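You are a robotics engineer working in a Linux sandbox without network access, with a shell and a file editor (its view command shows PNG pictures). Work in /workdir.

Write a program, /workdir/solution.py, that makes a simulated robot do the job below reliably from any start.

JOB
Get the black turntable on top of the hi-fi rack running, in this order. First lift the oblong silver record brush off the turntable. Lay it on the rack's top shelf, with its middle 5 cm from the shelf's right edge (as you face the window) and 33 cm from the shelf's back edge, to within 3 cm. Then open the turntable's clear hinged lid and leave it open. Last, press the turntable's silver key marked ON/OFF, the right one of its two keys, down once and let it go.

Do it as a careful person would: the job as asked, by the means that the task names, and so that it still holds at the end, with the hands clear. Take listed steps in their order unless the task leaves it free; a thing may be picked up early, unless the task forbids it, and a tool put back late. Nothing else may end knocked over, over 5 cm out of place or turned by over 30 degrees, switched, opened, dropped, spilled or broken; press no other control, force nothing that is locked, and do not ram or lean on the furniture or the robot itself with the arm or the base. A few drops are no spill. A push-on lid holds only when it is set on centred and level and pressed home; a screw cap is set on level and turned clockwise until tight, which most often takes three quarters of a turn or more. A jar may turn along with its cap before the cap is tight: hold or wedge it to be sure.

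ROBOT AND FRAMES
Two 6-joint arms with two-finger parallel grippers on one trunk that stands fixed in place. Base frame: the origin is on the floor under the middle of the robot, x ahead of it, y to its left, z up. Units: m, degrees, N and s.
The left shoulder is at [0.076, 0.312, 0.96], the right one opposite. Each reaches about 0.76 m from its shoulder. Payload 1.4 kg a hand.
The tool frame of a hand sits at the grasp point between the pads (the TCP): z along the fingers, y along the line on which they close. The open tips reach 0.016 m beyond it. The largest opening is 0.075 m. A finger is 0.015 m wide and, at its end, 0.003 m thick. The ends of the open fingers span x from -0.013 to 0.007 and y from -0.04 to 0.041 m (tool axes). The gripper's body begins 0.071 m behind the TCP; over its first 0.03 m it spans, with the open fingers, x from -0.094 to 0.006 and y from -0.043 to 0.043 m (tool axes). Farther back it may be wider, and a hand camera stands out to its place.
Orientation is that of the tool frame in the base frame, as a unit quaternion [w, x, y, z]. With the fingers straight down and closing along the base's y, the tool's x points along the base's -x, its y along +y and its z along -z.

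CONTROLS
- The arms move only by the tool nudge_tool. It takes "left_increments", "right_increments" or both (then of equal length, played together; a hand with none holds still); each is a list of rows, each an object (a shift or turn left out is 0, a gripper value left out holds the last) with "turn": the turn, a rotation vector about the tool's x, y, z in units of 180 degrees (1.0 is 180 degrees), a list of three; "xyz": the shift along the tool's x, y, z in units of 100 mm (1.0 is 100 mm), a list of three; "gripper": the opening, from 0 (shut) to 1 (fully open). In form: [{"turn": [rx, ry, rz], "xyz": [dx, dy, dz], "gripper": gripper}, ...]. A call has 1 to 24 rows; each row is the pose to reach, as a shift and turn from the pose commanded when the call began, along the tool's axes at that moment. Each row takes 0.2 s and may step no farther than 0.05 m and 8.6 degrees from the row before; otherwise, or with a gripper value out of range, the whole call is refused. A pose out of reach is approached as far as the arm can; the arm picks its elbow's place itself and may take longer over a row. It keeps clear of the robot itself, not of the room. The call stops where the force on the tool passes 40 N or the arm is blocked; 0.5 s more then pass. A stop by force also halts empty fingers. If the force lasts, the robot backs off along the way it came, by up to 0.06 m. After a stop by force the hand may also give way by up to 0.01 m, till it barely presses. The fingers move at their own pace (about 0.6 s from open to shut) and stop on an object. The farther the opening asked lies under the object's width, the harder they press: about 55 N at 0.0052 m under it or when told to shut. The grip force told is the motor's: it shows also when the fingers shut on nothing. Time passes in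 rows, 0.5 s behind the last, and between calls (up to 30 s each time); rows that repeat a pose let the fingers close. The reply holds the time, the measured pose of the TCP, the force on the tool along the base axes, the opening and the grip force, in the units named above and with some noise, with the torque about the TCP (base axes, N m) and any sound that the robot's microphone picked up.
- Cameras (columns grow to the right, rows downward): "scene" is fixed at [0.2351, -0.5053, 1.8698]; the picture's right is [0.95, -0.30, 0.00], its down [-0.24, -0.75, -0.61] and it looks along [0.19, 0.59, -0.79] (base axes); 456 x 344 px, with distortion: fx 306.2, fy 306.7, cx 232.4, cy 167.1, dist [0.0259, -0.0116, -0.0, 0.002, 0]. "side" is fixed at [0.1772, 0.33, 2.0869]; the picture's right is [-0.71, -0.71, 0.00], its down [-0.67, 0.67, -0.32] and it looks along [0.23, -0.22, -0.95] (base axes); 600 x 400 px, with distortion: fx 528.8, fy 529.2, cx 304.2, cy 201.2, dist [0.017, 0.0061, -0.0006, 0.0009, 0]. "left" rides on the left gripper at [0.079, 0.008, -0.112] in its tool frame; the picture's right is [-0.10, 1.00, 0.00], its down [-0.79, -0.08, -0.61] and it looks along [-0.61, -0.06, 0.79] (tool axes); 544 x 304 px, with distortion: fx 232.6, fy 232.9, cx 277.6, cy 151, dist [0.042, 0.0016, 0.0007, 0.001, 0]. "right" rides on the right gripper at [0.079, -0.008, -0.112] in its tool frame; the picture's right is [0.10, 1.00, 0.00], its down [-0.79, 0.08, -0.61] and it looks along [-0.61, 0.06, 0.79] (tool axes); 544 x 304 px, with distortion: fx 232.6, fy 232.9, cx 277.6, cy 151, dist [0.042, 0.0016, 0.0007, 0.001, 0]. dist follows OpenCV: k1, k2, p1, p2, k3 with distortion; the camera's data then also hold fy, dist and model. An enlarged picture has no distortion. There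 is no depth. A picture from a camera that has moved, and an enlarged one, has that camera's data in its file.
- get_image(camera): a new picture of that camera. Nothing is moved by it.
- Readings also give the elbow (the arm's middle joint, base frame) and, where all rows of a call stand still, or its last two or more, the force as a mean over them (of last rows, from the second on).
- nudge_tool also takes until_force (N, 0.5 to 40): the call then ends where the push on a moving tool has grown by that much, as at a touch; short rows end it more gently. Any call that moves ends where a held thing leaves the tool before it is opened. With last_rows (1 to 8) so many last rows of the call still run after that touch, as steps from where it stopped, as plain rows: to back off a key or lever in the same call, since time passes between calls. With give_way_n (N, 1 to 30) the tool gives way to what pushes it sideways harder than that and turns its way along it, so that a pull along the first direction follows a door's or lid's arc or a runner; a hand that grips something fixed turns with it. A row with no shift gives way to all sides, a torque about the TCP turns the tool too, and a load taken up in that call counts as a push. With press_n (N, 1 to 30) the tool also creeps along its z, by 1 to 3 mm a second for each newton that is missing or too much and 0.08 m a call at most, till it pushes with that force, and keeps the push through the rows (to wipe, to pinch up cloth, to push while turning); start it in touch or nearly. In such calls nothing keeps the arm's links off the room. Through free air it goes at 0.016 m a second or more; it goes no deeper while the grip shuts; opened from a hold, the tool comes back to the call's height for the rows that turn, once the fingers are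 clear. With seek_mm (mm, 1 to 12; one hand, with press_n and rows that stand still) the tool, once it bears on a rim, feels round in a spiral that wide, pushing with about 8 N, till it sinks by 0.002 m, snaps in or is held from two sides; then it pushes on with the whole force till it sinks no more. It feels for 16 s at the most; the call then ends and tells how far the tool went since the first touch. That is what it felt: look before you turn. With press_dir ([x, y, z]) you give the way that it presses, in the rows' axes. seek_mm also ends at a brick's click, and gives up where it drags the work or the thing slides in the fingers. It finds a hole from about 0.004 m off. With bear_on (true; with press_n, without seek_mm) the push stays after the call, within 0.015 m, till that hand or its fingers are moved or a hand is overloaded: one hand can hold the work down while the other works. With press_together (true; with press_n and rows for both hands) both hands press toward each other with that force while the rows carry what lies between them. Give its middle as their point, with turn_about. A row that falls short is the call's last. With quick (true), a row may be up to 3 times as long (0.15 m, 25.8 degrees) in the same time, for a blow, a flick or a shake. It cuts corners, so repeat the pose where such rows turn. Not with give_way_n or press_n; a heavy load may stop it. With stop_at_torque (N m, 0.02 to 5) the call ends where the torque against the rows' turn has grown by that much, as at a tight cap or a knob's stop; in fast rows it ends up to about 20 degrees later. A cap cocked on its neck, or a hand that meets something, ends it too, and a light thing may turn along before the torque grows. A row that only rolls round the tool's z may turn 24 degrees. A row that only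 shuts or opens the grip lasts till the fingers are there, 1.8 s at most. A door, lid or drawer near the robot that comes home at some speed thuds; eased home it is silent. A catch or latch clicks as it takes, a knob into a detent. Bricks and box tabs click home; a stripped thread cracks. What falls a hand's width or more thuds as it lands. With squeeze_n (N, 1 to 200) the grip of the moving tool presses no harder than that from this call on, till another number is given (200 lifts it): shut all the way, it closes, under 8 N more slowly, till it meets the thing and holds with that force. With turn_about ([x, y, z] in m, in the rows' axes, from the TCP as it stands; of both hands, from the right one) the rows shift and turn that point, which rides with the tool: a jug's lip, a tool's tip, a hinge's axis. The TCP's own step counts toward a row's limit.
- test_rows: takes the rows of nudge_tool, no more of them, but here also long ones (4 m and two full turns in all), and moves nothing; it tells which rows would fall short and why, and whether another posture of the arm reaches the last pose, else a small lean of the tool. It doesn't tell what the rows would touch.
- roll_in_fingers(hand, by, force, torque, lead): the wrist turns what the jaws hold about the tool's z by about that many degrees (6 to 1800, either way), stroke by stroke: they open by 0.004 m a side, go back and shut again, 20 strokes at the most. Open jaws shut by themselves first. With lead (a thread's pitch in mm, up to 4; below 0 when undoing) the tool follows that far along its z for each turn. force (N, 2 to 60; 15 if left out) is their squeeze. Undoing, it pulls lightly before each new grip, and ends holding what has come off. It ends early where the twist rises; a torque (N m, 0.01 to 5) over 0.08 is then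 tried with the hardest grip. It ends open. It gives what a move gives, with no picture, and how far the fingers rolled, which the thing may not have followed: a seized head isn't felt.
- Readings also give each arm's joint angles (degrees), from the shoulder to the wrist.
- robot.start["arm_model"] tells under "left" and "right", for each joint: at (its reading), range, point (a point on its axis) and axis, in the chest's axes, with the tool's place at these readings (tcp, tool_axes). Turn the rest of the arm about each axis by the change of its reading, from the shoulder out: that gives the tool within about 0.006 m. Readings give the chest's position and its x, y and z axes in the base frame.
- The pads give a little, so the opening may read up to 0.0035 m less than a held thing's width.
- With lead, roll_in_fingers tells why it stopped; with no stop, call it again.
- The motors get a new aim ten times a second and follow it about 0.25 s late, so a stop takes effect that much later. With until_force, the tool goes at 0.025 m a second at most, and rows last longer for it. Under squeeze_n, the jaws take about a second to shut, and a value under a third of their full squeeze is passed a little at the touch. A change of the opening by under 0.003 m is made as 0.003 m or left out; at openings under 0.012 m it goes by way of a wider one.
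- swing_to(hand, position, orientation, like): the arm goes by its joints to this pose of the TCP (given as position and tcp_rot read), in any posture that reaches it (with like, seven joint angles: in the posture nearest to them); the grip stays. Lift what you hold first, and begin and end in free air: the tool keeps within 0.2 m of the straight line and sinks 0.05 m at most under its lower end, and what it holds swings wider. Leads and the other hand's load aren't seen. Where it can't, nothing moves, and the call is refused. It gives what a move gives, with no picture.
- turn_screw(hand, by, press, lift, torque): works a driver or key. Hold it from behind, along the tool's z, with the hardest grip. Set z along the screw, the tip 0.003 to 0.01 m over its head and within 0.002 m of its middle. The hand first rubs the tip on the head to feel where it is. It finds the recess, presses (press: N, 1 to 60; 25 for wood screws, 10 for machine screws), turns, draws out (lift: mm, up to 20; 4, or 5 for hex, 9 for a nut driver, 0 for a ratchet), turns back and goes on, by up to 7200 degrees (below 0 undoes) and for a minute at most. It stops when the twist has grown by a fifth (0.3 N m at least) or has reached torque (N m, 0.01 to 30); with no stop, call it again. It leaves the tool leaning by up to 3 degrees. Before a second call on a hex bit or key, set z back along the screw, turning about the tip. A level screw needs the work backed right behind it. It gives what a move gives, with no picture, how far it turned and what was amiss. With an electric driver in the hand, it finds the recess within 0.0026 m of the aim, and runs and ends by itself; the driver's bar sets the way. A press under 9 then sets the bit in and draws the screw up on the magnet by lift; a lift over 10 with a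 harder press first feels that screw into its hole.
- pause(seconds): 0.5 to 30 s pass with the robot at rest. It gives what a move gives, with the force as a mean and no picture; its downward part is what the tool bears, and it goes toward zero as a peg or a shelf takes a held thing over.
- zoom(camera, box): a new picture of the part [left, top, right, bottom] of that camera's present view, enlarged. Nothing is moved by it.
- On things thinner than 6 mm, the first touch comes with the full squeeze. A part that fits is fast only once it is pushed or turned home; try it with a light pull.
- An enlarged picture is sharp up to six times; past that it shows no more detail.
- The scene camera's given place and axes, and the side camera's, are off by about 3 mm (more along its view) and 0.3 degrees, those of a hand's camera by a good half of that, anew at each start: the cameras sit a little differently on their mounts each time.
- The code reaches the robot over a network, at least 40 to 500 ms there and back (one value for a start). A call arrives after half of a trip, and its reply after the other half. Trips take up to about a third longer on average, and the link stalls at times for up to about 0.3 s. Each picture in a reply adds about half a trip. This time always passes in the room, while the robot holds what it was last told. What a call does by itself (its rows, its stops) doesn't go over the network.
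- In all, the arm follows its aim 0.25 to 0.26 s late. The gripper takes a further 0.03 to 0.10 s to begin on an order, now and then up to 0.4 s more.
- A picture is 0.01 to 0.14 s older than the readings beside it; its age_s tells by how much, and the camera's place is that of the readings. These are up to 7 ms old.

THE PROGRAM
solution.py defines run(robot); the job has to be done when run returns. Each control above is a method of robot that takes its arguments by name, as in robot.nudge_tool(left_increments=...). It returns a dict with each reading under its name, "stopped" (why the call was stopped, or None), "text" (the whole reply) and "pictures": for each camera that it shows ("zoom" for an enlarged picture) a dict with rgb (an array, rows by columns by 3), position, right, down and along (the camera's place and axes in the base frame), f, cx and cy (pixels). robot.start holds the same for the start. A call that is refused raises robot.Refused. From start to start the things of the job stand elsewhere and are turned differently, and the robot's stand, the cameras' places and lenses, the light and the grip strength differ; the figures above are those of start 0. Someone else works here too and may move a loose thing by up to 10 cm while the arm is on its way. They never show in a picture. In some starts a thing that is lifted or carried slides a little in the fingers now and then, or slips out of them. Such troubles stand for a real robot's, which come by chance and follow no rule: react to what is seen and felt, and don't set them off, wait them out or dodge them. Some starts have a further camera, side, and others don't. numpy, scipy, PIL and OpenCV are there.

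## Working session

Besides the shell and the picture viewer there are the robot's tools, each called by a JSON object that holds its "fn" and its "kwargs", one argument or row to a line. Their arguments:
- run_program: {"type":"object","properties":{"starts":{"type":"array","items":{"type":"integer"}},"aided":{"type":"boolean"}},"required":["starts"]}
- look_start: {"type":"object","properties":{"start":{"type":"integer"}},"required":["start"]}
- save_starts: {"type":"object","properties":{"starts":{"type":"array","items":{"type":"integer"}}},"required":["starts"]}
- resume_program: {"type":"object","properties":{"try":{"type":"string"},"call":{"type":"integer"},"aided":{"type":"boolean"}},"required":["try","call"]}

Start 0 reads:
time_s: 0.0
left_position: [0.2366, 0.4629, 1.0349]
left_tcp_rot: [0.0, -0.004, 1.0, 0.005]
left_wrist_force: [0.0, -0.2, -0.7]
left_torque: [0.01, 0.02, 0.0]
left_opening: 0.075
left_finger_force: 0.1
left_joint angles: [-36.2, 1.3, 0.0, 90.7, 87.6, 90.5, -35.8]
left_elbow: [0.0809, 0.3151, 1.2242]
right_position: [0.3966, -0.2982, 0.8844]
right_tcp_rot: [-0.001, -0.004, 1.0, 0.002]
right_wrist_force: [-0.1, -0.3, 0.9]
right_torque: [-0.02, -0.02, -0.03]
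right_opening: 0.075
right_finger_force: 0.0
right_joint angles: [0.3, 26.8, 0.0, 93.3, 59.9, 89.8, -0.2]
right_elbow: [0.1992, -0.299, 1.1958]
chest position: [-0.0, -0.0001, 0.96]
chest axes: [[1.0, 0.0, 0.0], [0.0, 1.0, 0.0], [0.0, 0.0, 1.0]]
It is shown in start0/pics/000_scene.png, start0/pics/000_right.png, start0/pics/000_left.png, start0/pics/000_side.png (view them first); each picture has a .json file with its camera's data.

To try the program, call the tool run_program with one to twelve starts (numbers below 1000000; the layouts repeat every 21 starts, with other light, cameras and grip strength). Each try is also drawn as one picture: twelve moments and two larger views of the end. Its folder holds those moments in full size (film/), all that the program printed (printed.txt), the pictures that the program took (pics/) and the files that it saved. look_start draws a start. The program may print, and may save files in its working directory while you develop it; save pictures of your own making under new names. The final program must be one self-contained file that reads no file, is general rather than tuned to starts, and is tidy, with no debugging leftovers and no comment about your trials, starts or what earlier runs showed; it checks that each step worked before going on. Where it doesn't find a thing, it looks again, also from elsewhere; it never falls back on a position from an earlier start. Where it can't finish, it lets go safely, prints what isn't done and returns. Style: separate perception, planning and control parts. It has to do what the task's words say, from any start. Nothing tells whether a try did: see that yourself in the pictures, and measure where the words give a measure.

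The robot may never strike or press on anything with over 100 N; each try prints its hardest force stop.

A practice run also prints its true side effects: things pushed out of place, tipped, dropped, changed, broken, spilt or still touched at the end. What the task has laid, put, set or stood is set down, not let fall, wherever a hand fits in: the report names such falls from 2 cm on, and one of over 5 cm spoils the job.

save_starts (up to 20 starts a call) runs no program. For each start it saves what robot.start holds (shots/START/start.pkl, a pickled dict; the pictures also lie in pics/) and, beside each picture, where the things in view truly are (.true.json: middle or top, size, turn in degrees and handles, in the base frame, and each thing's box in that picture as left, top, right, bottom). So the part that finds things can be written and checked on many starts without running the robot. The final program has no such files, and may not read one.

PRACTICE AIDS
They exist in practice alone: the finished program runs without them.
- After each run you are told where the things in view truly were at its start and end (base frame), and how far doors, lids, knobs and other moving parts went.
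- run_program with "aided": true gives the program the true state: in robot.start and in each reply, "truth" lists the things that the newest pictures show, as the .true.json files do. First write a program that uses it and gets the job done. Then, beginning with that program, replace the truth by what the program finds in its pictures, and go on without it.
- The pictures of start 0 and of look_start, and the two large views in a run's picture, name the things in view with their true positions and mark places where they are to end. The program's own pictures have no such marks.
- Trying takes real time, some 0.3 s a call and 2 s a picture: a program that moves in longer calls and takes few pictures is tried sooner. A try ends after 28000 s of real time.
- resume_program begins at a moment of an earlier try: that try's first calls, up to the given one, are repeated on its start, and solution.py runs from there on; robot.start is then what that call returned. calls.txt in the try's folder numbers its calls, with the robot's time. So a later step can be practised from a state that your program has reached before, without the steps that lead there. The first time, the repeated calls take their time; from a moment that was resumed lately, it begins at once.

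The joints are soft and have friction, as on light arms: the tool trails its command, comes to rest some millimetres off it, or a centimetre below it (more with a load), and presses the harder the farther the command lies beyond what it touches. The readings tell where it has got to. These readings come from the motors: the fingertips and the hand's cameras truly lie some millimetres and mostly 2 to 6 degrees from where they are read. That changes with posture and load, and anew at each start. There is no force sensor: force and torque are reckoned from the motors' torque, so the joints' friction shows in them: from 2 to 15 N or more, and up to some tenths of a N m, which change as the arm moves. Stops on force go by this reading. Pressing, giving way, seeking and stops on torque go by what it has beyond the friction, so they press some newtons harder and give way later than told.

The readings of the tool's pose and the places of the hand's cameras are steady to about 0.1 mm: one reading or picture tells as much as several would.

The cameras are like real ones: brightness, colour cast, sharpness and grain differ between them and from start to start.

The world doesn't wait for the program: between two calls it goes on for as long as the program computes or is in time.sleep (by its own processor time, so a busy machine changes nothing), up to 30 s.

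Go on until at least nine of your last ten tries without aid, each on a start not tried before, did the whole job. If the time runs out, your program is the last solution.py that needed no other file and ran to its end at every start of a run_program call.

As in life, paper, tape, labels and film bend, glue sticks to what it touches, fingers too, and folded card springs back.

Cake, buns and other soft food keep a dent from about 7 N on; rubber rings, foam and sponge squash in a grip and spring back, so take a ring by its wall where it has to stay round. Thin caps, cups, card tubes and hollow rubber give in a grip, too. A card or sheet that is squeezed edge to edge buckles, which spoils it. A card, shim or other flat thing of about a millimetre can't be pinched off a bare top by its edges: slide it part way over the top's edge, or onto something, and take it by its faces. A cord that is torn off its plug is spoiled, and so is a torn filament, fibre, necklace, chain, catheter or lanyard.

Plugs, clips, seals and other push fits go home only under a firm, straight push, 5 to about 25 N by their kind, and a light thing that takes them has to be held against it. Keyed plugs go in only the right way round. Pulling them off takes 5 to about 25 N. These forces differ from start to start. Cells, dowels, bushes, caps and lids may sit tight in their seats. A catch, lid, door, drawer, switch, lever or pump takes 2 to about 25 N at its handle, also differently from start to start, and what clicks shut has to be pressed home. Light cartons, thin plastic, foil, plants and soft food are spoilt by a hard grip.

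```bash
cd /workdir; ls -laR . | head -50; nproc; free -g; python3 -c "import cv2, scipy, numpy; print(cv2.__version__, scipy.__version__, numpy.__version__)"; for f in start0/pics/*.json; do echo $f; cat $f; echo; done
```

```text
.:
total 16
drwxr-xr-x  4 agent agent 4096 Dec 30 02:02 .
drwxr-xr-x 22 root  root  4096 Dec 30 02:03 ..
drwxr-xr-x  2 agent agent 4096 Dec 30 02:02 pics
drwxr-xr-x  3 agent agent 4096 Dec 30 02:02 start0

./pics:
total 8
drwxr-xr-x 2 agent agent 4096 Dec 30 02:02 .
drwxr-xr-x 4 agent agent 4096 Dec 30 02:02 ..

./start0:
total 12
drwxr-xr-x 3 agent agent 4096 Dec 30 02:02 .
drwxr-xr-x 4 agent agent 4096 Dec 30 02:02 ..
drwxr-xr-x 2 agent agent 4096 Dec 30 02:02 pics

./start0/pics:
total 1096
drwxr-xr-x 2 agent agent   4096 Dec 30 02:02 .
drwxr-xr-x 3 agent agent   4096 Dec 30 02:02 ..
-rw-r--r-- 1 agent agent    272 Jan  1  1970 000_left.json
-rw-r--r-- 1 agent agent 263949 Jan  1  1970 000_left.png
-rw-r--r-- 1 agent agent    272 Jan  1  1970 000_right.json
-rw-r--r-- 1 agent agent 219538 Jan  1  1970 000_right.png
-rw-r--r-- 1 agent agent    271 Jan  1  1970 000_scene.json
-rw-r--r-- 1 agent agent 243335 Jan  1  1970 000_scene.png
-rw-r--r-- 1 agent agent    273 Jan  1  1970 000_side.json
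-rw-r--r-- 1 agent agent 361146 Jan  1  1970 000_side.png
2
               total        used        free      shared  buff/cache   available
Mem:               3           0           3           0           0           3
Swap:              0           0           0
4.12.0 1.16.1 2.3.5
start0/pics/000_left.json
{"position": [0.1571, 0.4681, 1.148], "right": [0.0899, 0.9959, 0.0105], "down": [0.7881, -0.0777, 0.6106], "along": [0.609, -0.0466, -0.7918], "f": 232.6, "cx": 277.6, "cy": 151.0, "fy": 232.9, "dist": [0.042, 0.0016, 0.0007, 0.001, 0], "model": "radial", "age_s": 0.021}
start0/pics/000_right.json
{"position": [0.3175, -0.307, 0.997], "right": [-0.1063, 0.9943, 0.0037], "down": [0.7873, 0.0819, 0.6111], "along": [0.6073, 0.0679, -0.7916], "f": 232.6, "cx": 277.6, "cy": 151.0, "fy": 232.9, "dist": [0.042, 0.0016, 0.0007, 0.001, 0], "model": "radial", "age_s": 0.033}
start0/pics/000_scene.json
{"position": [0.2351, -0.5053, 1.8698], "right": [0.9524, -0.305, 0.0], "down": [-0.2405, -0.751, -0.615], "along": [0.1876, 0.5857, -0.7885], "f": 306.2, "cx": 232.4, "cy": 167.1, "fy": 306.7, "dist": [0.0259, -0.0116, -0.0, 0.002, 0], "model": "radial", "age_s": 0.091}
start0/pics/000_side.json
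{"position": [0.1772, 0.33, 2.0869], "right": [-0.7056, -0.7086, 0.0], "down": [-0.6717, 0.6689, -0.3183], "along": [0.2255, -0.2246, -0.948], "f": 528.8, "cx": 304.2, "cy": 201.2, "fy": 529.2, "dist": [0.017, 0.0061, -0.0006, 0.0009, 0], "model": "radial", "age_s": 0.079}
```

View /workdir/start0/pics/000_scene.png

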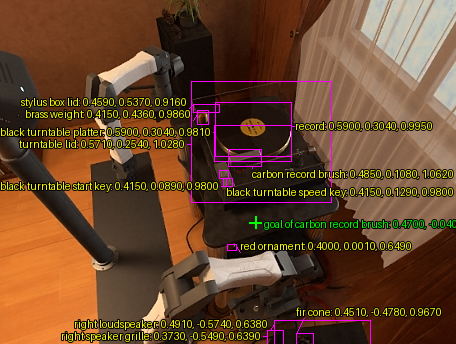

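View /workdir/start0/pics/000_right.png

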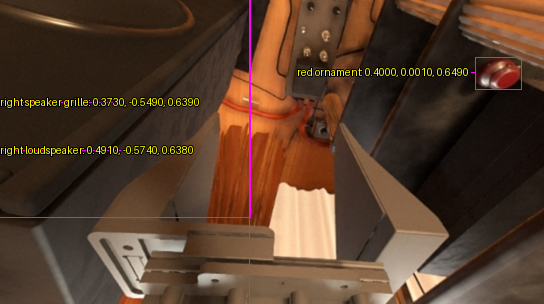

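View /workdir/start0/pics/000_left.png

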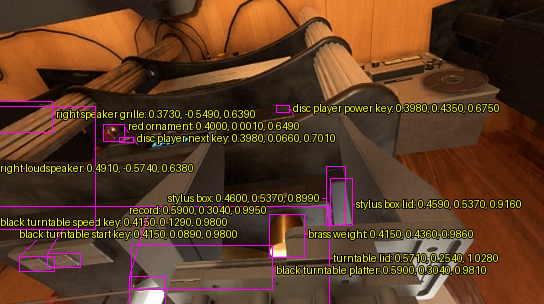

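View /workdir/start0/pics/000_side.png

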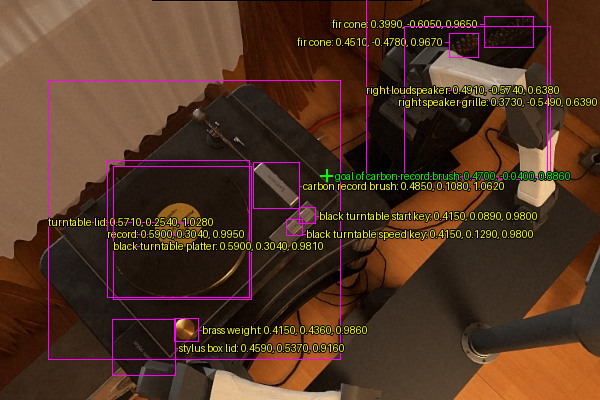

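{"fn": "save_starts", "kwargs": {
  "starts": [0,1,2,3,4,5,6,7,8,9,10,11,12,13,14,15,16,17,18,19]
}}

```text
shots/0: start.pkl, pics/000_scene.true.json, pics/000_right.true.json, pics/000_left.true.json, pics/000_side.true.json
shots/1: start.pkl, pics/000_scene.true.json, pics/000_right.true.json, pics/000_left.true.json, pics/000_side.true.json
shots/2: start.pkl, pics/000_scene.true.json, pics/000_right.true.json, pics/000_left.true.json, pics/000_side.true.json
shots/3: start.pkl, pics/000_scene.true.json, pics/000_right.true.json, pics/000_left.true.json, pics/000_side.true.json
shots/4: start.pkl, pics/000_scene.true.json, pics/000_right.true.json, pics/000_left.true.json, pics/000_side.true.json
shots/5: start.pkl, pics/000_scene.true.json, pics/000_right.true.json, pics/000_left.true.json, pics/000_side.true.json
shots/6: start.pkl, pics/000_scene.true.json, pics/000_right.true.json, pics/000_left.true.json, pics/000_side.true.json
shots/7: start.pkl, pics/000_scene.true.json, pics/000_right.true.json, pics/000_left.true.json, pics/000_side.true.json
shots/8: start.pkl, pics/000_scene.true.json, pics/000_right.true.json, pics/000_left.true.json, pics/000_side.true.json
shots/9: start.pkl, pics/000_scene.true.json, pics/000_right.true.json, pics/000_left.true.json, pics/000_side.true.json
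shots/10: start.pkl, pics/000_scene.true.json, pics/000_right.true.json, pics/000_left.true.json, pics/000_side.true.json
shots/11: start.pkl, pics/000_scene.true.json, pics/000_right.true.json, pics/000_left.true.json, pics/000_side.true.json
shots/12: start.pkl, pics/000_scene.true.json, pics/000_right.true.json, pics/000_left.true.json, pics/000_side.true.json
shots/13: start.pkl, pics/000_scene.true.json, pics/000_right.true.json, pics/000_left.true.json, pics/000_side.true.json
shots/14: start.pkl, pics/000_scene.true.json, pics/000_right.true.json, pics/000_left.true.json, pics/000_side.true.json
shots/15: start.pkl, pics/000_scene.true.json, pics/000_right.true.json, pics/000_left.true.json, pics/000_side.true.json
shots/16: start.pkl, pics/000_scene.true.json, pics/000_right.true.json, pics/000_left.true.json, pics/000_side.true.json
shots/17: start.pkl, pics/000_scene.true.json, pics/000_right.true.json, pics/000_left.true.json, pics/000_side.true.json
shots/18: start.pkl, pics/000_scene.true.json, pics/000_right.true.json, pics/000_left.true.json, pics/000_side.true.json
shots/19: start.pkl, pics/000_scene.true.json, pics/000_right.true.json, pics/000_left.true.json, pics/000_side.true.json
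```

{"fn": "save_starts", "kwargs": {
  "starts": [20,21,22,23,24,25,26,27,28,29,30,31,32,33,34,35,36,37,38,39]
}}

```text
shots/20: start.pkl, pics/000_scene.true.json, pics/000_right.true.json, pics/000_left.true.json, pics/000_side.true.json
shots/21: start.pkl, pics/000_scene.true.json, pics/000_right.true.json, pics/000_left.true.json, pics/000_side.true.json
shots/22: start.pkl, pics/000_scene.true.json, pics/000_right.true.json, pics/000_left.true.json, pics/000_side.true.json
shots/23: start.pkl, pics/000_scene.true.json, pics/000_right.true.json, pics/000_left.true.json, pics/000_side.true.json
shots/24: start.pkl, pics/000_scene.true.json, pics/000_right.true.json, pics/000_left.true.json, pics/000_side.true.json
shots/25: start.pkl, pics/000_scene.true.json, pics/000_right.true.json, pics/000_left.true.json, pics/000_side.true.json
shots/26: start.pkl, pics/000_scene.true.json, pics/000_right.true.json, pics/000_left.true.json, pics/000_side.true.json
shots/27: start.pkl, pics/000_scene.true.json, pics/000_right.true.json, pics/000_left.true.json, pics/000_side.true.json
shots/28: start.pkl, pics/000_scene.true.json, pics/000_right.true.json, pics/000_left.true.json, pics/000_side.true.json
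shots/29: start.pkl, pics/000_scene.true.json, pics/000_right.true.json, pics/000_left.true.json, pics/000_side.true.json
shots/30: start.pkl, pics/000_scene.true.json, pics/000_right.true.json, pics/000_left.true.json, pics/000_side.true.json
shots/31: start.pkl, pics/000_scene.true.json, pics/000_right.true.json, pics/000_left.true.json, pics/000_side.true.json
shots/32: start.pkl, pics/000_scene.true.json, pics/000_right.true.json, pics/000_left.true.json, pics/000_side.true.json
shots/33: start.pkl, pics/000_scene.true.json, pics/000_right.true.json, pics/000_left.true.json, pics/000_side.true.json
shots/34: start.pkl, pics/000_scene.true.json, pics/000_right.true.json, pics/000_left.true.json, pics/000_side.true.json
shots/35: start.pkl, pics/000_scene.true.json, pics/000_right.true.json, pics/000_left.true.json, pics/000_side.true.json
shots/36: start.pkl, pics/000_scene.true.json, pics/000_right.true.json, pics/000_left.true.json, pics/000_side.true.json
shots/37: start.pkl, pics/000_scene.true.json, pics/000_right.true.json, pics/000_left.true.json, pics/000_side.true.json
shots/38: start.pkl, pics/000_scene.true.json, pics/000_right.true.json, pics/000_left.true.json, pics/000_side.true.json
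shots/39: start.pkl, pics/000_scene.true.json, pics/000_right.true.json, pics/000_left.true.json, pics/000_side.true.json
```

```bash
cd /workdir; ls shots/0 shots/0/pics; cat shots/0/pics/000_scene.true.json; echo; python3 -c "
import pickle
s=pickle.load(open('shots/0/start.pkl','rb'))
for k,v in s.items():
    if k=='pictures':
        for c,p in v.items(): print(c,{a:(b if a!='rgb' else b.shape) for a,b in p.items()})
    else: print(k,repr(v))
"
```

```text
shots/0:
pics
start.pkl

shots/0/pics:
000_left.json
000_left.png
000_left.true.json
000_right.json
000_right.png
000_right.true.json
000_scene.json
000_scene.png
000_scene.true.json
000_side.json
000_side.png
000_side.true.json
{"time_s": 0.0, "things": [{"name": "carbon record brush", "centre": [0.485, 0.108, 1.062], "size": [0.11, 0.028, 0.036], "yaw": 0.0, "tilt": 0, "foot_top_z": [1.044, 1.08], "box": [228, 149, 261, 166]}, {"name": "turntable lid", "centre": [0.571, 0.254, 1.028], "handles": [[0.385, 0.254, 1.034]], "moves": "turns", "axis": [0.0, 1.0, 0.0], "pivot": [0.772, 0.254, 0.982], "now": -0.0, "shut_open": [0.0, 75.0], "box": [191, 81, 331, 202]}, {"name": "black turntable start key", "centre": [0.415, 0.089, 0.98], "handles": [[0.415, 0.089, 0.982]], "moves": "slides", "axis": [0.0, 0.0, -1.0], "now": -0.0, "shut_open": [0.0, 0.002], "box": [223, 178, 232, 186]}, {"name": "brass weight", "centre": [0.415, 0.436, 0.986], "size": [0.043, 0.043, 0.04], "yaw": -90.0, "tilt": 0, "foot_top_z": [0.966, 1.006], "box": [197, 110, 208, 124]}, {"name": "fir cone", "centre": [0.451, -0.478, 0.967], "size": [0.115, 0.047, 0.047], "yaw": -96.0, "tilt": 0, "foot_top_z": [0.944, 0.991], "box": [296, 333, 313, 346]}, {"name": "stylus box lid", "centre": [0.459, 0.537, 0.916], "handles": [[0.398, 0.537, 0.916]],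 "moves": "turns", "axis": [0.0, 1.0, 0.0], "pivot": [0.52, 0.537, 0.912], "now": -0.0, "shut_open": [0.0, 105.0], "box": [193, 104, 219, 112]}, {"name": "stylus box", "centre": [0.46, 0.537, 0.899], "size": [0.074, 0.12, 0.026], "yaw": -90.0, "tilt": 0, "foot_top_z": [0.886, 0.912]}, {"name": "fir cone", "centre": [0.399, -0.605, 0.965], "size": [0.14, 0.042, 0.042], "yaw": 76.0, "tilt": 0, "foot_top_z": [0.944, 0.986]}, {"name": "right speaker grille", "centre": [0.373, -0.549, 0.639], "size": [0.322, 0.606, 0.015], "yaw": -102.0, "tilt": 90, "foot_top_z": [0.336, 0.942], "box": [267, 330, 283, 346]}, {"name": "black turntable speed key", "centre": [0.415, 0.129, 0.98], "handles": [[0.415, 0.129, 0.982]], "moves": "slides", "axis": [0.0, 0.0, -1.0], "now": -0.0, "shut_open": [0.0, 0.002], "box": [219, 170, 228, 178]}, {"name": "red ornament", "centre": [0.4, 0.001, 0.649], "size": [0.04, 0.04, 0.043], "yaw": -90.0, "tilt": 0, "foot_top_z": [0.628, 0.671], "box": [227, 244, 236, 250]}, {"name": "right loudspeaker", "centre": [0.491, -0.574, 0.638], "size": [0.324, 0.612, 0.225], "yaw": -102.0, "tilt": 90, "foot_top_z": [0.332, 0.944], "box": [274, 320, 370, 347]}, {"name": "record", "centre": [0.59, 0.304, 0.995], "size": [0.302, 0.302, 0.002], "yaw": -90.0, "tilt": 0, "foot_top_z": [0.994, 0.996], "box": [215, 102, 291, 156]}, {"name": "black turntable platter", "centre": [0.59, 0.304, 0.981], "moves": "turns", "axis": [0.0, 0.0, -1.0], "pivot": [0.59, 0.304, 0.969], "now": -0.0, "shut_open": [0.0, 360.0], "box": [214, 125, 291, 161]}, {"name": "disc player power key", "centre": [0.398, 0.435, 0.675], "handles": [[0.396, 0.435, 0.675]], "moves": "slides", "axis": [1.0, 0.0, 0.0], "now": -0.0, "shut_open": [0.0, 0.002]}, {"name": "disc player next key", "centre": [0.398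, 0.066, 0.701], "handles": [[0.396, 0.066, 0.701]], "moves": "slides", "axis": [1.0, 0.0, 0.0], "now": -0.0, "shut_open": [0.0, 0.002]}]}
stopped None
text 'time_s: 0.0\nleft_position: [0.2366, 0.4629, 1.0349]\nleft_tcp_rot: [0.0, -0.004, 1.0, 0.005]\nleft_wrist_force: [0.0, -0.2, -0.7]\nleft_torque: [0.01, 0.02, 0.0]\nleft_opening: 0.075\nleft_finger_force: 0.1\nleft_joint angles: [-36.2, 1.3, 0.0, 90.7, 87.6, 90.5, -35.8]\nleft_elbow: [0.0809, 0.3151, 1.2242]\nright_position: [0.3966, -0.2982, 0.8844]\nright_tcp_rot: [-0.001, -0.004, 1.0, 0.002]\nright_wrist_force: [-0.1, -0.3, 0.9]\nright_torque: [-0.02, -0.02, -0.03]\nright_opening: 0.075\nright_finger_force: 0.0\nright_joint angles: [0.3, 26.8, 0.0, 93.3, 59.9, 89.8, -0.2]\nright_elbow: [0.1992, -0.299, 1.1958]\nchest position: [-0.0, -0.0001, 0.96]\nchest axes: [[1.0, 0.0, 0.0], [0.0, 1.0, 0.0], [0.0, 0.0, 1.0]]'
time_s 0.0
left_position [0.2366, 0.4629, 1.0349]
left_tcp_rot [0.0, -0.004, 1.0, 0.005]
left_wrist_force [0.0, -0.2, -0.7]
left_torque [0.01, 0.02, 0.0]
left_opening 0.075
left_finger_force 0.1
left_joint angles [-36.2, 1.3, 0.0, 90.7, 87.6, 90.5, -35.8]
left_elbow [0.0809, 0.3151, 1.2242]
right_position [0.3966, -0.2982, 0.8844]
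right_tcp_rot [-0.001, -0.004, 1.0, 0.002]
right_wrist_force [-0.1, -0.3, 0.9]
right_torque [-0.02, -0.02, -0.03]
right_opening 0.075
right_finger_force 0.0
right_joint angles [0.3, 26.8, 0.0, 93.3, 59.9, 89.8, -0.2]
right_elbow [0.1992, -0.299, 1.1958]
chest position [-0.0, -0.0001, 0.96]
chest axes [[1.0, 0.0, 0.0], [0.0, 1.0, 0.0], [0.0, 0.0, 1.0]]
scene {'position': array([ 0.2351, -0.5053,  1.8698]), 'right': array([ 0.9524, -0.305 ,  0.    ]), 'down': array([-0.2405, -0.751 , -0.615 ]), 'along': array([ 0.1876,  0.5857, -0.7885]), 'f': 306.2, 'cx': 232.4, 'cy': 167.1, 'fy': 306.7, 'dist': array([ 0.0259, -0.0116, -0.    ,  0.002 ,  0.    ]), 'model': 'radial', 'age_s': 0.091, 'rgb': (344, 456, 3)}
right {'position': array([ 0.3175, -0.307 ,  0.997 ]), 'right': array([-0.1063,  0.9943,  0.0037]), 'down': array([0.7873, 0.0819, 0.6111]), 'along': array([ 0.6073,  0.0679, -0.7916]), 'f': 232.6, 'cx': 277.6, 'cy': 151.0, 'fy': 232.9, 'dist': array([0.042 , 0.0016, 0.0007, 0.001 , 0.    ]), 'model': 'radial', 'age_s': 0.033, 'rgb': (304, 544, 3)}
left {'position': array([0.1571, 0.4681, 1.148 ]), 'right': array([0.0899, 0.9959, 0.0105]), 'down': array([ 0.7881, -0.0777,  0.6106]), 'along': array([ 0.609 , -0.0466, -0.7918]), 'f': 232.6, 'cx': 277.6, 'cy': 151.0, 'fy': 232.9, 'dist': array([0.042 , 0.0016, 0.0007, 0.001 , 0.    ]), 'model': 'radial', 'age_s': 0.021, 'rgb': (304, 544, 3)}
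side {'position': array([0.1772, 0.33  , 2.0869]), 'right': array([-0.7056, -0.7086,  0.    ]), 'down': array([-0.6717,  0.6689, -0.3183]), 'along': array([ 0.2255, -0.2246, -0.948 ]), 'f': 528.8, 'cx': 304.2, 'cy': 201.2, 'fy': 529.2, 'dist': array([ 0.017 ,  0.0061, -0.0006,  0.0009,  0.    ]), 'model': 'radial', 'age_s': 0.079, 'rgb': (400, 600, 3)}
arm_model {'left': {'at': [-36.21, 1.32, 0.0, 90.75, 87.62, 90.51, -35.84], 'range': [[-148.0, 173.0], [-88.0, 118.0], [0.0, 0.0], [2.0, 175.0], [-88.0, 88.0], [2.0, 178.0], [-118.0, 118.0]], 'point': [[0.06, 0.3, -0.0409], [0.0762, 0.3118, 0.0], [0.0762, 0.3118, 0.0], [0.081, 0.3154, 0.2639], [0.2803, 0.4613, 0.3151], [0.3125, 0.4849, 0.2413], [0.2806, 0.4619, 0.2058]], 'axis': [[0.0, 0.0, -1.0], [-0.5908, 0.8068, 0.0], [0.0, 0.0, 0.0], [-0.5908, 0.8068, 0.0], [-0.5908, 0.8068, 0.0], [0.8068, 0.5908, 0.0055], [0.0009, -0.0105, 0.9999]], 'slides': [False, False, False, False, False, False, False], 'tcp': [0.2365, 0.463, 0.0748], 'tool_axes': [[-1.0, -0.0065, 0.0008], [-0.0065, 0.9999, 0.0105], [-0.0009, 0.0105, -0.9999]]}, 'right': {'at': [0.25, 26.79, 0.0, 93.35, 59.94, 89.8, -0.2], 'range': [[-148.0, 173.0], [-88.0, 118.0], [0.0, 0.0], [2.0, 175.0], [-88.0, 88.0], [2.0, 178.0], [-118.0, 118.0]], 'point': [[0.06, -0.3, -0.0409], [0.08, -0.2999, 0.0], [0.08, -0.2999, 0.0], [0.199, -0.2994, 0.2357], [0.441, -0.2983, 0.1645], [0.4804, -0.2981, 0.0905], [0.4408, -0.2982, 0.0552]], 'axis': [[0.0, 0.0, 1.0], [-0.0044, 1.0, 0.0], [0.0, 0.0, 0.0], [-0.0044, 1.0, 0.0], [-0.0044, 1.0, 0.0], [-1.0, -0.0044, 0.0015], [-0.0015, 0.0035, -1.0]], 'slides': [False, False, False, False, False, False, False], 'tcp': [0.3966, -0.2981, -0.0757], 'tool_axes': [[-1.0, -0.0079, 0.0015], [-0.0079, 1.0, 0.0035], [-0.0015, 0.0035, -1.0]]}}
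```

```bash
cd /workdir; mkdir -p dev v; cat > dev/common.py <<'E'
import pickle, json, glob, os, numpy as np, cv2
def load(s): return pickle.load(open(f'/workdir/shots/{s}/start.pkl','rb'))
def truth(s):
    T={}
    for f in sorted(glob.glob(f'/workdir/shots/{s}/pics/*.true.json')):
        for t in json.load(open(f))['things']:
            T.setdefault(t['name'],t)
    return T
def save(p,rgb): cv2.imwrite(p,cv2.cvtColor(np.ascontiguousarray(rgb),cv2.COLOR_RGB2BGR))
def grid(ims,n):
    h=max(i.shape[0] for i in ims); w=max(i.shape[1] for i in ims)
    out=np.zeros((h*((len(ims)+n-1)//n),w*n,3),np.uint8)
    for k,i in enumerate(ims):
        if i.ndim==2: i=np.dstack([i]*3)
        out[k//n*h:k//n*h+i.shape[0],k%n*w:k%n*w+i.shape[1]]=i
    return out
def lab(im,t):
    im=np.ascontiguousarray(im).copy(); cv2.putText(im,str(t),(4,16),0,0.55,(0,255,0),2); return im
E
cd dev; python3 -c "
from common import *
for s in range(40):
    S=load(s);T=truth(s)
    b=T['carbon record brush'];l=T['turntable lid'];k=T['black turntable start key'];k2=T['black turntable speed key']
    print(s,list(S['pictures']),'\n   brush',b['centre'],b['size'],b['yaw'],'lid',l['handles'],l['pivot'],l['axis'],l['shut_open'],'key',k['handles'],k2['handles'],'\n  ',S['right_position'],S['left_position'],S['chest position'],S['chest axes'][0], S['pictures']['scene']['position'],S['pictures']['side']['position'])
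"
python3 -c "
from common import *
for j in range(2):
  save(f'../v/scene{j}.png',grid([lab(load(s)['pictures']['scene']['rgb'],s) for s in range(j*12,j*12+12)],4))
  save(f'../v/side{j}.png',grid([lab(load(s)['pictures']['side']['rgb'],s) for s in range(j*12,j*12+12)],3))
"
```

```text
0 ['scene', 'right', 'left', 'side'] 
   brush [0.485, 0.108, 1.062] [0.11, 0.028, 0.036] 0.0 lid [[0.385, 0.254, 1.034]] [0.772, 0.254, 0.982] [0.0, 1.0, 0.0] [0.0, 75.0] key [[0.415, 0.089, 0.982]] [[0.415, 0.129, 0.982]] 
   [0.3966, -0.2982, 0.8844] [0.2366, 0.4629, 1.0349] [-0.0, -0.0001, 0.96] [1.0, 0.0, 0.0] [ 0.2351 -0.5053  1.8698] [0.1772 0.33   2.0869]
1 ['scene', 'right', 'left', 'side'] 
   brush [0.547, 0.091, 1.062] [0.11, 0.028, 0.036] 0.0 lid [[0.385, 0.254, 1.034]] [0.772, 0.254, 0.982] [0.0, 1.0, 0.0] [0.0, 75.0] key [[0.415, 0.089, 0.982]] [[0.415, 0.129, 0.982]] 
   [0.3977, -0.2993, 0.8842] [0.2374, 0.4616, 1.0345] [-0.0001, 0.0001, 0.9601] [1.0, 0.0, 0.0] [ 0.2733 -0.6202  1.7581] [0.6813 0.3311 2.1054]
2 ['scene', 'right', 'left', 'side'] 
   brush [0.628, 0.131, 1.062] [0.11, 0.028, 0.036] 0.0 lid [[0.435, 0.204, 1.034]] [0.822, 0.204, 0.982] [0.0, 1.0, 0.0] [0.0, 75.0] key [[0.465, 0.039, 0.982]] [[0.465, 0.079, 0.982]] 
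   [0.3934, -0.2981, 0.8846] [0.2382, 0.4614, 1.0347] [-0.0001, -0.0001, 0.9598] [1.0, 0.0, 0.0] [ 0.4115 -0.5552  1.8526] [0.4334 0.115  2.1286]
3 ['scene', 'right', 'left', 'side'] 
   brush [0.509, -0.01, 1.062] [0.11, 0.028, 0.036] 0.0 lid [[0.435, 0.204, 1.034]] [0.822, 0.204, 0.982] [0.0, 1.0, 0.0] [0.0, 75.0] key [[0.465, 0.039, 0.982]] [[0.465, 0.079, 0.982]] 
   [0.3981, -0.2975, 0.8842] [0.2386, 0.4647, 1.0347] [0.0002, -0.0001, 0.9601] [1.0, 0.0, 0.0] [ 0.4311 -0.6043  1.801 ] [ 0.2362 -0.0825  2.069 ]
4 ['scene', 'right', 'left', 'side'] 
   brush [0.481, 0.09, 1.062] [0.11, 0.028, 0.036] 0.0 lid [[0.385, 0.254, 1.034]] [0.772, 0.254, 0.982] [0.0, 1.0, 0.0] [0.0, 75.0] key [[0.415, 0.089, 0.982]] [[0.415, 0.129, 0.982]] 
   [0.3973, -0.2988, 0.8841] [0.2369, 0.4631, 1.0348] [0.0003, 0.0, 0.96] [1.0, 0.0, 0.0] [ 0.3074 -0.7349  2.158 ] [0.7758 0.3412 2.0761]
5 ['scene', 'right', 'left', 'side'] 
   brush [0.508, 0.135, 1.062] [0.11, 0.028, 0.036] 0.0 lid [[0.385, 0.254, 1.034]] [0.772, 0.254, 0.982] [0.0, 1.0, 0.0] [0.0, 75.0] key [[0.415, 0.089, 0.982]] [[0.415, 0.129, 0.982]] 
   [0.3957, -0.2994, 0.8843] [0.2377, 0.4609, 1.0341] [-0.0001, 0.0002, 0.96] [1.0, 0.0, 0.0] [-0.0967  0.4557  1.9089] [ 0.2857 -0.102   2.1019]
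6 ['scene', 'right', 'left', 'side'] 
   brush [0.563, 0.111, 1.062] [0.11, 0.028, 0.036] 0.0 lid [[0.435, 0.204, 1.034]] [0.822, 0.204, 0.982] [0.0, 1.0, 0.0] [0.0, 75.0] key [[0.465, 0.039, 0.982]] [[0.465, 0.079, 0.982]] 
   [0.3966, -0.2993, 0.8843] [0.2376, 0.4614, 1.0346] [-0.0001, -0.0, 0.96] [1.0, 0.0, 0.0] [ 0.2025 -0.5848  1.7538] [0.7091 0.272  2.0978]
7 ['scene', 'right', 'left', 'side'] 
   brush [0.576, 0.058, 1.062] [0.11, 0.028, 0.036] 0.0 lid [[0.435, 0.204, 1.034]] [0.822, 0.204, 0.982] [0.0, 1.0, 0.0] [0.0, 75.0] key [[0.465, 0.039, 0.982]] [[0.465, 0.079, 0.982]] 
   [0.3972, -0.2999, 0.8844] [0.2378, 0.4615, 1.0347] [-0.0002, -0.0001, 0.9598] [1.0, 0.0, 0.0] [ 0.4035 -0.9863  1.876 ] [0.5363 0.1831 2.1288]
8 ['scene', 'right', 'left', 'side'] 
   brush [0.554, -0.119, 1.062] [0.11, 0.028, 0.036] -45.0 lid [[0.523, -0.022, 1.034]] [0.796, -0.296, 0.982] [0.71, 0.71, 0.0] [0.0, 75.0] key [[0.427, -0.16, 0.982]] [[0.455, -0.132, 0.982]] 
   [0.2914, -0.3774, 0.8838] [0.3974, 0.3013, 0.8847] [0.0001, -0.0001, 0.96] [1.0, 0.0, 0.0] [ 0.6057 -0.6896  1.9395] [0.2698 0.1469 2.0938]
9 ['scene', 'right', 'left', 'side'] 
   brush [0.606, 0.144, 1.062] [0.11, 0.028, 0.036] 0.0 lid [[0.435, 0.204, 1.034]] [0.822, 0.204, 0.982] [0.0, 1.0, 0.0] [0.0, 75.0] key [[0.465, 0.039, 0.982]] [[0.465, 0.079, 0.982]] 
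   [0.3975, -0.2979, 0.8842] [0.236, 0.4633, 1.0352] [0.0001, -0.0, 0.96] [1.0, 0.0, 0.0] [ 0.5295 -0.5301  1.8819] [0.2235 0.215  2.0818]
10 ['scene', 'right', 'left', 'side'] 
   brush [0.558, 0.074, 1.062] [0.11, 0.028, 0.036] 0.0 lid [[0.435, 0.204, 1.034]] [0.822, 0.204, 0.982] [0.0, 1.0, 0.0] [0.0, 75.0] key [[0.465, 0.039, 0.982]] [[0.465, 0.079, 0.982]] 
   [0.3976, -0.3001, 0.8842] [0.2395, 0.4624, 1.0345] [-0.0, -0.0, 0.96] [1.0, 0.0, 0.0] [ 0.222  -0.5788  1.7722] [0.1554 0.1098 2.0641]
11 ['scene', 'right', 'left', 'side'] 
   brush [0.561, 0.048, 1.062] [0.11, 0.028, 0.036] 0.0 lid [[0.385, 0.254, 1.034]] [0.772, 0.254, 0.982] [0.0, 1.0, 0.0] [0.0, 75.0] key [[0.415, 0.089, 0.982]] [[0.415, 0.129, 0.982]] 
   [0.3982, -0.2984, 0.8842] [0.2362, 0.4628, 1.0348] [-0.0001, 0.0001, 0.9601] [1.0, 0.0, 0.0] [ 0.071  -0.7626  2.0629] [0.6928 0.412  2.0819]
12 ['scene', 'right', 'left', 'side'] 
   brush [0.533, 0.176, 1.062] [0.11, 0.028, 0.036] 0.0 lid [[0.385, 0.254, 1.034]] [0.772, 0.254, 0.982] [0.0, 1.0, 0.0] [0.0, 75.0] key [[0.415, 0.089, 0.982]] [[0.415, 0.129, 0.982]] 
   [0.3985, -0.3, 0.8844] [0.2364, 0.463, 1.0348] [0.0001, 0.0, 0.96] [1.0, 0.0, 0.0] [ 0.1489 -0.5931  1.74  ] [0.5687 0.3602 2.1192]
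13 ['scene', 'right', 'left', 'side'] 
   brush [0.482, 0.271, 1.062] [0.11, 0.028, 0.036] 0.0 lid [[0.385, 0.254, 1.034]] [0.772, 0.254, 0.982] [0.0, 1.0, 0.0] [0.0, 75.0] key [[0.415, 0.089, 0.982]] [[0.415, 0.129, 0.982]] 
   [0.3971, -0.2987, 0.8842] [0.2378, 0.4611, 1.0343] [0.0001, -0.0, 0.9599] [1.0, 0.0, 0.0] [ 0.8025 -0.5282  1.8033] [0.3315 0.1373 2.1401]
14 ['scene', 'right', 'left', 'side'] 
   brush [0.515, -0.002, 1.062] [0.11, 0.028, 0.036] 0.0 lid [[0.435, 0.204, 1.034]] [0.822, 0.204, 0.982] [0.0, 1.0, 0.0] [0.0, 75.0] key [[0.465, 0.039, 0.982]] [[0.465, 0.079, 0.982]] 
   [0.3978, -0.2976, 0.8843] [0.2372, 0.462, 1.0345] [-0.0001, -0.0, 0.9599] [1.0, 0.0, 0.0] [ 0.2208 -0.4324  1.904 ] [0.5153 0.2041 2.1265]
15 ['scene', 'right', 'left', 'side'] 
   brush [0.459, 0.093, 1.062] [0.11, 0.028, 0.036] 0.0 lid [[0.385, 0.254, 1.034]] [0.772, 0.254, 0.982] [0.0, 1.0, 0.0] [0.0, 75.0] key [[0.415, 0.089, 0.982]] [[0.415, 0.129, 0.982]] 
   [0.3972, -0.2989, 0.8841] [0.237, 0.462, 1.0344] [0.0, -0.0001, 0.96] [1.0, 0.0, 0.0] [ 0.4452 -0.6292  1.7765] [0.5088 0.3227 2.1311]
16 ['scene', 'right', 'left', 'side'] 
   brush [0.541, -0.115, 1.062] [0.11, 0.028, 0.036] -45.0 lid [[0.523, -0.022, 1.034]] [0.796, -0.296, 0.982] [0.71, 0.71, 0.0] [0.0, 75.0] key [[0.427, -0.16, 0.982]] [[0.455, -0.132, 0.982]] 
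   [0.2928, -0.3775, 0.8842] [0.3967, 0.3034, 0.8846] [-0.0, 0.0001, 0.9601] [1.0, 0.0, 0.0] [ 0.55   -0.7897  1.8543] [ 0.1591 -0.1037  2.087 ]
17 ['scene', 'right', 'left', 'side'] 
   brush [0.513, 0.053, 1.062] [0.11, 0.028, 0.036] 0.0 lid [[0.385, 0.254, 1.034]] [0.772, 0.254, 0.982] [0.0, 1.0, 0.0] [0.0, 75.0] key [[0.415, 0.089, 0.982]] [[0.415, 0.129, 0.982]] 
   [0.3971, -0.2996, 0.8841] [0.2381, 0.4609, 1.0341] [0.0, -0.0001, 0.9601] [1.0, 0.0, 0.0] [ 0.8256 -0.4494  1.8631] [ 0.3335 -0.1049  2.1089]
18 ['scene', 'right', 'left', 'side'] 
   brush [0.504, 0.085, 1.062] [0.11, 0.028, 0.036] 0.0 lid [[0.385, 0.254, 1.034]] [0.772, 0.254, 0.982] [0.0, 1.0, 0.0] [0.0, 75.0] key [[0.415, 0.089, 0.982]] [[0.415, 0.129, 0.982]] 
   [0.3985, -0.299, 0.8844] [0.2368, 0.4611, 1.0341] [-0.0002, -0.0, 0.96] [1.0, 0.0, 0.0] [ 0.2828 -0.6388  1.7374] [0.3291 0.0407 2.1352]
19 ['scene', 'right', 'left', 'side'] 
   brush [0.575, 0.05, 1.062] [0.11, 0.028, 0.036] 0.0 lid [[0.435, 0.204, 1.034]] [0.822, 0.204, 0.982] [0.0, 1.0, 0.0] [0.0, 75.0] key [[0.465, 0.039, 0.982]] [[0.465, 0.079, 0.982]] 
   [0.3982, -0.2999, 0.8845] [0.2364, 0.4632, 1.0347] [-0.0001, -0.0001, 0.9601] [1.0, 0.0, 0.0] [ 0.2024 -0.6504  2.1898] [0.5355 0.2091 2.1265]
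20 ['scene', 'right', 'left', 'side'] 
   brush [0.611, 0.077, 1.062] [0.11, 0.028, 0.036] 0.0 lid [[0.435, 0.204, 1.034]] [0.822, 0.204, 0.982] [0.0, 1.0, 0.0] [0.0, 75.0] key [[0.465, 0.039, 0.982]] [[0.465, 0.079, 0.982]] 
   [0.3971, -0.2998, 0.8841] [0.2381, 0.4609, 1.0344] [0.0001, 0.0001, 0.9602] [1.0, 0.0, 0.0] [ 0.4644 -0.7524  2.1535] [0.3722 0.0319 2.1181]
21 ['scene', 'right', 'left', 'side'] 
   brush [0.485, 0.108, 1.062] [0.11, 0.028, 0.036] 0.0 lid [[0.385, 0.254, 1.034]] [0.772, 0.254, 0.982] [0.0, 1.0, 0.0] [0.0, 75.0] key [[0.415, 0.089, 0.982]] [[0.415, 0.129, 0.982]] 
   [0.3967, -0.298, 0.8843] [0.2366, 0.4629, 1.0348] [0.0001, -0.0001, 0.9599] [1.0, 0.0, 0.0] [ 0.5614 -0.7163  1.6357] [ 0.2533 -0.0911  2.0976]
22 ['scene', 'right', 'left', 'side'] 
   brush [0.547, 0.091, 1.062] [0.11, 0.028, 0.036] 0.0 lid [[0.385, 0.254, 1.034]] [0.772, 0.254, 0.982] [0.0, 1.0, 0.0] [0.0, 75.0] key [[0.415, 0.089, 0.982]] [[0.415, 0.129, 0.982]] 
   [0.3975, -0.2994, 0.8843] [0.2374, 0.4616, 1.0345] [-0.0, -0.0001, 0.9601] [1.0, 0.0, 0.0] [ 0.855  -0.4747  1.8246] [ 0.2679 -0.1722  2.0771]
23 ['scene', 'right', 'left', 'side'] 
   brush [0.628, 0.131, 1.062] [0.11, 0.028, 0.036] 0.0 lid [[0.435, 0.204, 1.034]] [0.822, 0.204, 0.982] [0.0, 1.0, 0.0] [0.0, 75.0] key [[0.465, 0.039, 0.982]] [[0.465, 0.079, 0.982]] 
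   [0.3936, -0.2979, 0.8845] [0.2381, 0.4614, 1.0345] [-0.0001, -0.0, 0.9599] [1.0, 0.0, 0.0] [-0.1486  0.6469  2.1731] [0.7187 0.0601 2.1074]
24 ['scene', 'right', 'left', 'side'] 
   brush [0.509, -0.01, 1.062] [0.11, 0.028, 0.036] 0.0 lid [[0.435, 0.204, 1.034]] [0.822, 0.204, 0.982] [0.0, 1.0, 0.0] [0.0, 75.0] key [[0.465, 0.039, 0.982]] [[0.465, 0.079, 0.982]] 
   [0.3982, -0.2976, 0.8843] [0.2389, 0.4647, 1.0348] [-0.0002, -0.0, 0.96] [1.0, 0.0, 0.0] [ 0.5656 -0.4905  1.9127] [0.4244 0.1204 2.1265]
25 ['scene', 'right', 'left', 'side'] 
   brush [0.481, 0.09, 1.062] [0.11, 0.028, 0.036] 0.0 lid [[0.385, 0.254, 1.034]] [0.772, 0.254, 0.982] [0.0, 1.0, 0.0] [0.0, 75.0] key [[0.415, 0.089, 0.982]] [[0.415, 0.129, 0.982]] 
   [0.3973, -0.299, 0.8841] [0.2367, 0.4632, 1.0349] [-0.0001, -0.0, 0.96] [1.0, 0.0, 0.0] [ 0.1554 -0.5521  1.7903] [0.2232 0.4393 2.0708]
26 ['scene', 'right', 'left', 'side'] 
   brush [0.508, 0.135, 1.062] [0.11, 0.028, 0.036] 0.0 lid [[0.385, 0.254, 1.034]] [0.772, 0.254, 0.982] [0.0, 1.0, 0.0] [0.0, 75.0] key [[0.415, 0.089, 0.982]] [[0.415, 0.129, 0.982]] 
   [0.3955, -0.2998, 0.8842] [0.2378, 0.4608, 1.0342] [-0.0001, -0.0, 0.9601] [1.0, 0.0, 0.0] [-0.2336  0.6093  2.2003] [0.6916 0.3601 2.0969]
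27 ['scene', 'right', 'left', 'side'] 
   brush [0.563, 0.111, 1.062] [0.11, 0.028, 0.036] 0.0 lid [[0.435, 0.204, 1.034]] [0.822, 0.204, 0.982] [0.0, 1.0, 0.0] [0.0, 75.0] key [[0.465, 0.039, 0.982]] [[0.465, 0.079, 0.982]] 
   [0.3967, -0.2994, 0.8844] [0.2375, 0.4615, 1.0345] [0.0, 0.0001, 0.96] [1.0, 0.0, 0.0] [ 0.5087 -0.6846  1.7052] [0.5592 0.1692 2.1288]
28 ['scene', 'right', 'left', 'side'] 
   brush [0.576, 0.058, 1.062] [0.11, 0.028, 0.036] 0.0 lid [[0.435, 0.204, 1.034]] [0.822, 0.204, 0.982] [0.0, 1.0, 0.0] [0.0, 75.0] key [[0.465, 0.039, 0.982]] [[0.465, 0.079, 0.982]] 
   [0.3971, -0.2999, 0.8844] [0.2378, 0.4616, 1.0346] [-0.0001, 0.0, 0.9602] [1.0, 0.0, 0.0] [ 0.6247 -0.9467  1.9329] [0.2185 0.1797 2.0842]
29 ['scene', 'right', 'left', 'side'] 
   brush [0.554, -0.119, 1.062] [0.11, 0.028, 0.036] -45.0 lid [[0.523, -0.022, 1.034]] [0.796, -0.296, 0.982] [0.71, 0.71, 0.0] [0.0, 75.0] key [[0.427, -0.16, 0.982]] [[0.455, -0.132, 0.982]] 
   [0.2914, -0.3774, 0.8839] [0.3976, 0.3011, 0.8846] [-0.0, -0.0002, 0.9599] [1.0, 0.0, 0.0] [ 1.0132 -0.4578  1.9324] [ 0.5746 -0.018   2.1495]
30 ['scene', 'right', 'left', 'side'] 
   brush [0.606, 0.144, 1.062] [0.11, 0.028, 0.036] 0.0 lid [[0.435, 0.204, 1.034]] [0.822, 0.204, 0.982] [0.0, 1.0, 0.0] [0.0, 75.0] key [[0.465, 0.039, 0.982]] [[0.465, 0.079, 0.982]] 
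   [0.3976, -0.2978, 0.8841] [0.2359, 0.4632, 1.035] [0.0, -0.0002, 0.9601] [1.0, 0.0, 0.0] [ 0.3116 -0.4988  1.882 ] [0.3721 0.0544 2.1189]
31 ['scene', 'right', 'left', 'side'] 
   brush [0.558, 0.074, 1.062] [0.11, 0.028, 0.036] 0.0 lid [[0.435, 0.204, 1.034]] [0.822, 0.204, 0.982] [0.0, 1.0, 0.0] [0.0, 75.0] key [[0.465, 0.039, 0.982]] [[0.465, 0.079, 0.982]] 
   [0.3977, -0.3, 0.8841] [0.2397, 0.4623, 1.0344] [0.0001, -0.0001, 0.9598] [1.0, 0.0, 0.0] [ 0.4985 -0.8472  2.0629] [ 0.555  -0.0427  2.1177]
32 ['scene', 'right', 'left', 'side'] 
   brush [0.561, 0.048, 1.062] [0.11, 0.028, 0.036] 0.0 lid [[0.385, 0.254, 1.034]] [0.772, 0.254, 0.982] [0.0, 1.0, 0.0] [0.0, 75.0] key [[0.415, 0.089, 0.982]] [[0.415, 0.129, 0.982]] 
   [0.3984, -0.2986, 0.8842] [0.2365, 0.4625, 1.035] [-0.0, 0.0001, 0.9599] [1.0, 0.0, 0.0] [0.0498 0.5339 1.966 ] [ 0.2658 -0.0384  2.1117]
33 ['scene', 'right', 'left', 'side'] 
   brush [0.533, 0.176, 1.062] [0.11, 0.028, 0.036] 0.0 lid [[0.385, 0.254, 1.034]] [0.772, 0.254, 0.982] [0.0, 1.0, 0.0] [0.0, 75.0] key [[0.415, 0.089, 0.982]] [[0.415, 0.129, 0.982]] 
   [0.3986, -0.3, 0.8842] [0.2364, 0.4632, 1.0348] [0.0, 0.0001, 0.9599] [1.0, 0.0, 0.0] [ 0.192  -0.5894  1.7663] [0.2418 0.0582 2.1207]
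34 ['scene', 'right', 'left', 'side'] 
   brush [0.482, 0.271, 1.062] [0.11, 0.028, 0.036] 0.0 lid [[0.385, 0.254, 1.034]] [0.772, 0.254, 0.982] [0.0, 1.0, 0.0] [0.0, 75.0] key [[0.415, 0.089, 0.982]] [[0.415, 0.129, 0.982]] 
   [0.3967, -0.2986, 0.8841] [0.2377, 0.461, 1.0344] [0.0, -0.0001, 0.9599] [1.0, 0.0, 0.0] [ 0.1633 -0.65    1.665 ] [0.5493 0.0364 2.1404]
35 ['scene', 'right', 'left', 'side'] 
   brush [0.515, -0.002, 1.062] [0.11, 0.028, 0.036] 0.0 lid [[0.435, 0.204, 1.034]] [0.822, 0.204, 0.982] [0.0, 1.0, 0.0] [0.0, 75.0] key [[0.465, 0.039, 0.982]] [[0.465, 0.079, 0.982]] 
   [0.3975, -0.2978, 0.8844] [0.2373, 0.4621, 1.0345] [-0.0001, 0.0, 0.9602] [1.0, 0.0, 0.0] [ 0.7208 -0.6915  1.647 ] [ 0.5964 -0.1436  2.0906]
36 ['scene', 'right', 'left', 'side'] 
   brush [0.459, 0.093, 1.062] [0.11, 0.028, 0.036] 0.0 lid [[0.385, 0.254, 1.034]] [0.772, 0.254, 0.982] [0.0, 1.0, 0.0] [0.0, 75.0] key [[0.415, 0.089, 0.982]] [[0.415, 0.129, 0.982]] 
   [0.3971, -0.2989, 0.8843] [0.2369, 0.4618, 1.0345] [-0.0001, 0.0001, 0.9599] [1.0, 0.0, 0.0] [-0.0302 -0.8011  1.9693] [ 0.6646 -0.1114  2.0949]
37 ['scene', 'right', 'left', 'side'] 
   brush [0.541, -0.115, 1.062] [0.11, 0.028, 0.036] -45.0 lid [[0.523, -0.022, 1.034]] [0.796, -0.296, 0.982] [0.71, 0.71, 0.0] [0.0, 75.0] key [[0.427, -0.16, 0.982]] [[0.455, -0.132, 0.982]] 
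   [0.2927, -0.3775, 0.8838] [0.3969, 0.3034, 0.8846] [-0.0001, 0.0, 0.96] [1.0, 0.0, 0.0] [ 1.1729 -0.4972  1.7755] [ 0.2646 -0.3506  2.0829]
38 ['scene', 'right', 'left', 'side'] 
   brush [0.513, 0.053, 1.062] [0.11, 0.028, 0.036] 0.0 lid [[0.385, 0.254, 1.034]] [0.772, 0.254, 0.982] [0.0, 1.0, 0.0] [0.0, 75.0] key [[0.415, 0.089, 0.982]] [[0.415, 0.129, 0.982]] 
   [0.3971, -0.2995, 0.8842] [0.2379, 0.4609, 1.0342] [-0.0, 0.0, 0.96] [1.0, 0.0, 0.0] [ 0.1228 -0.5595  1.7654] [0.5346 0.4765 2.0869]
39 ['scene', 'right', 'left', 'side'] 
   brush [0.504, 0.085, 1.062] [0.11, 0.028, 0.036] 0.0 lid [[0.385, 0.254, 1.034]] [0.772, 0.254, 0.982] [0.0, 1.0, 0.0] [0.0, 75.0] key [[0.415, 0.089, 0.982]] [[0.415, 0.129, 0.982]] 
   [0.3985, -0.2987, 0.8844] [0.2368, 0.4609, 1.0339] [0.0002, 0.0001, 0.96] [1.0, 0.0, 0.0] [ 0.3464 -0.5788  1.826 ] [ 0.3968 -0.0552  2.1276]
```

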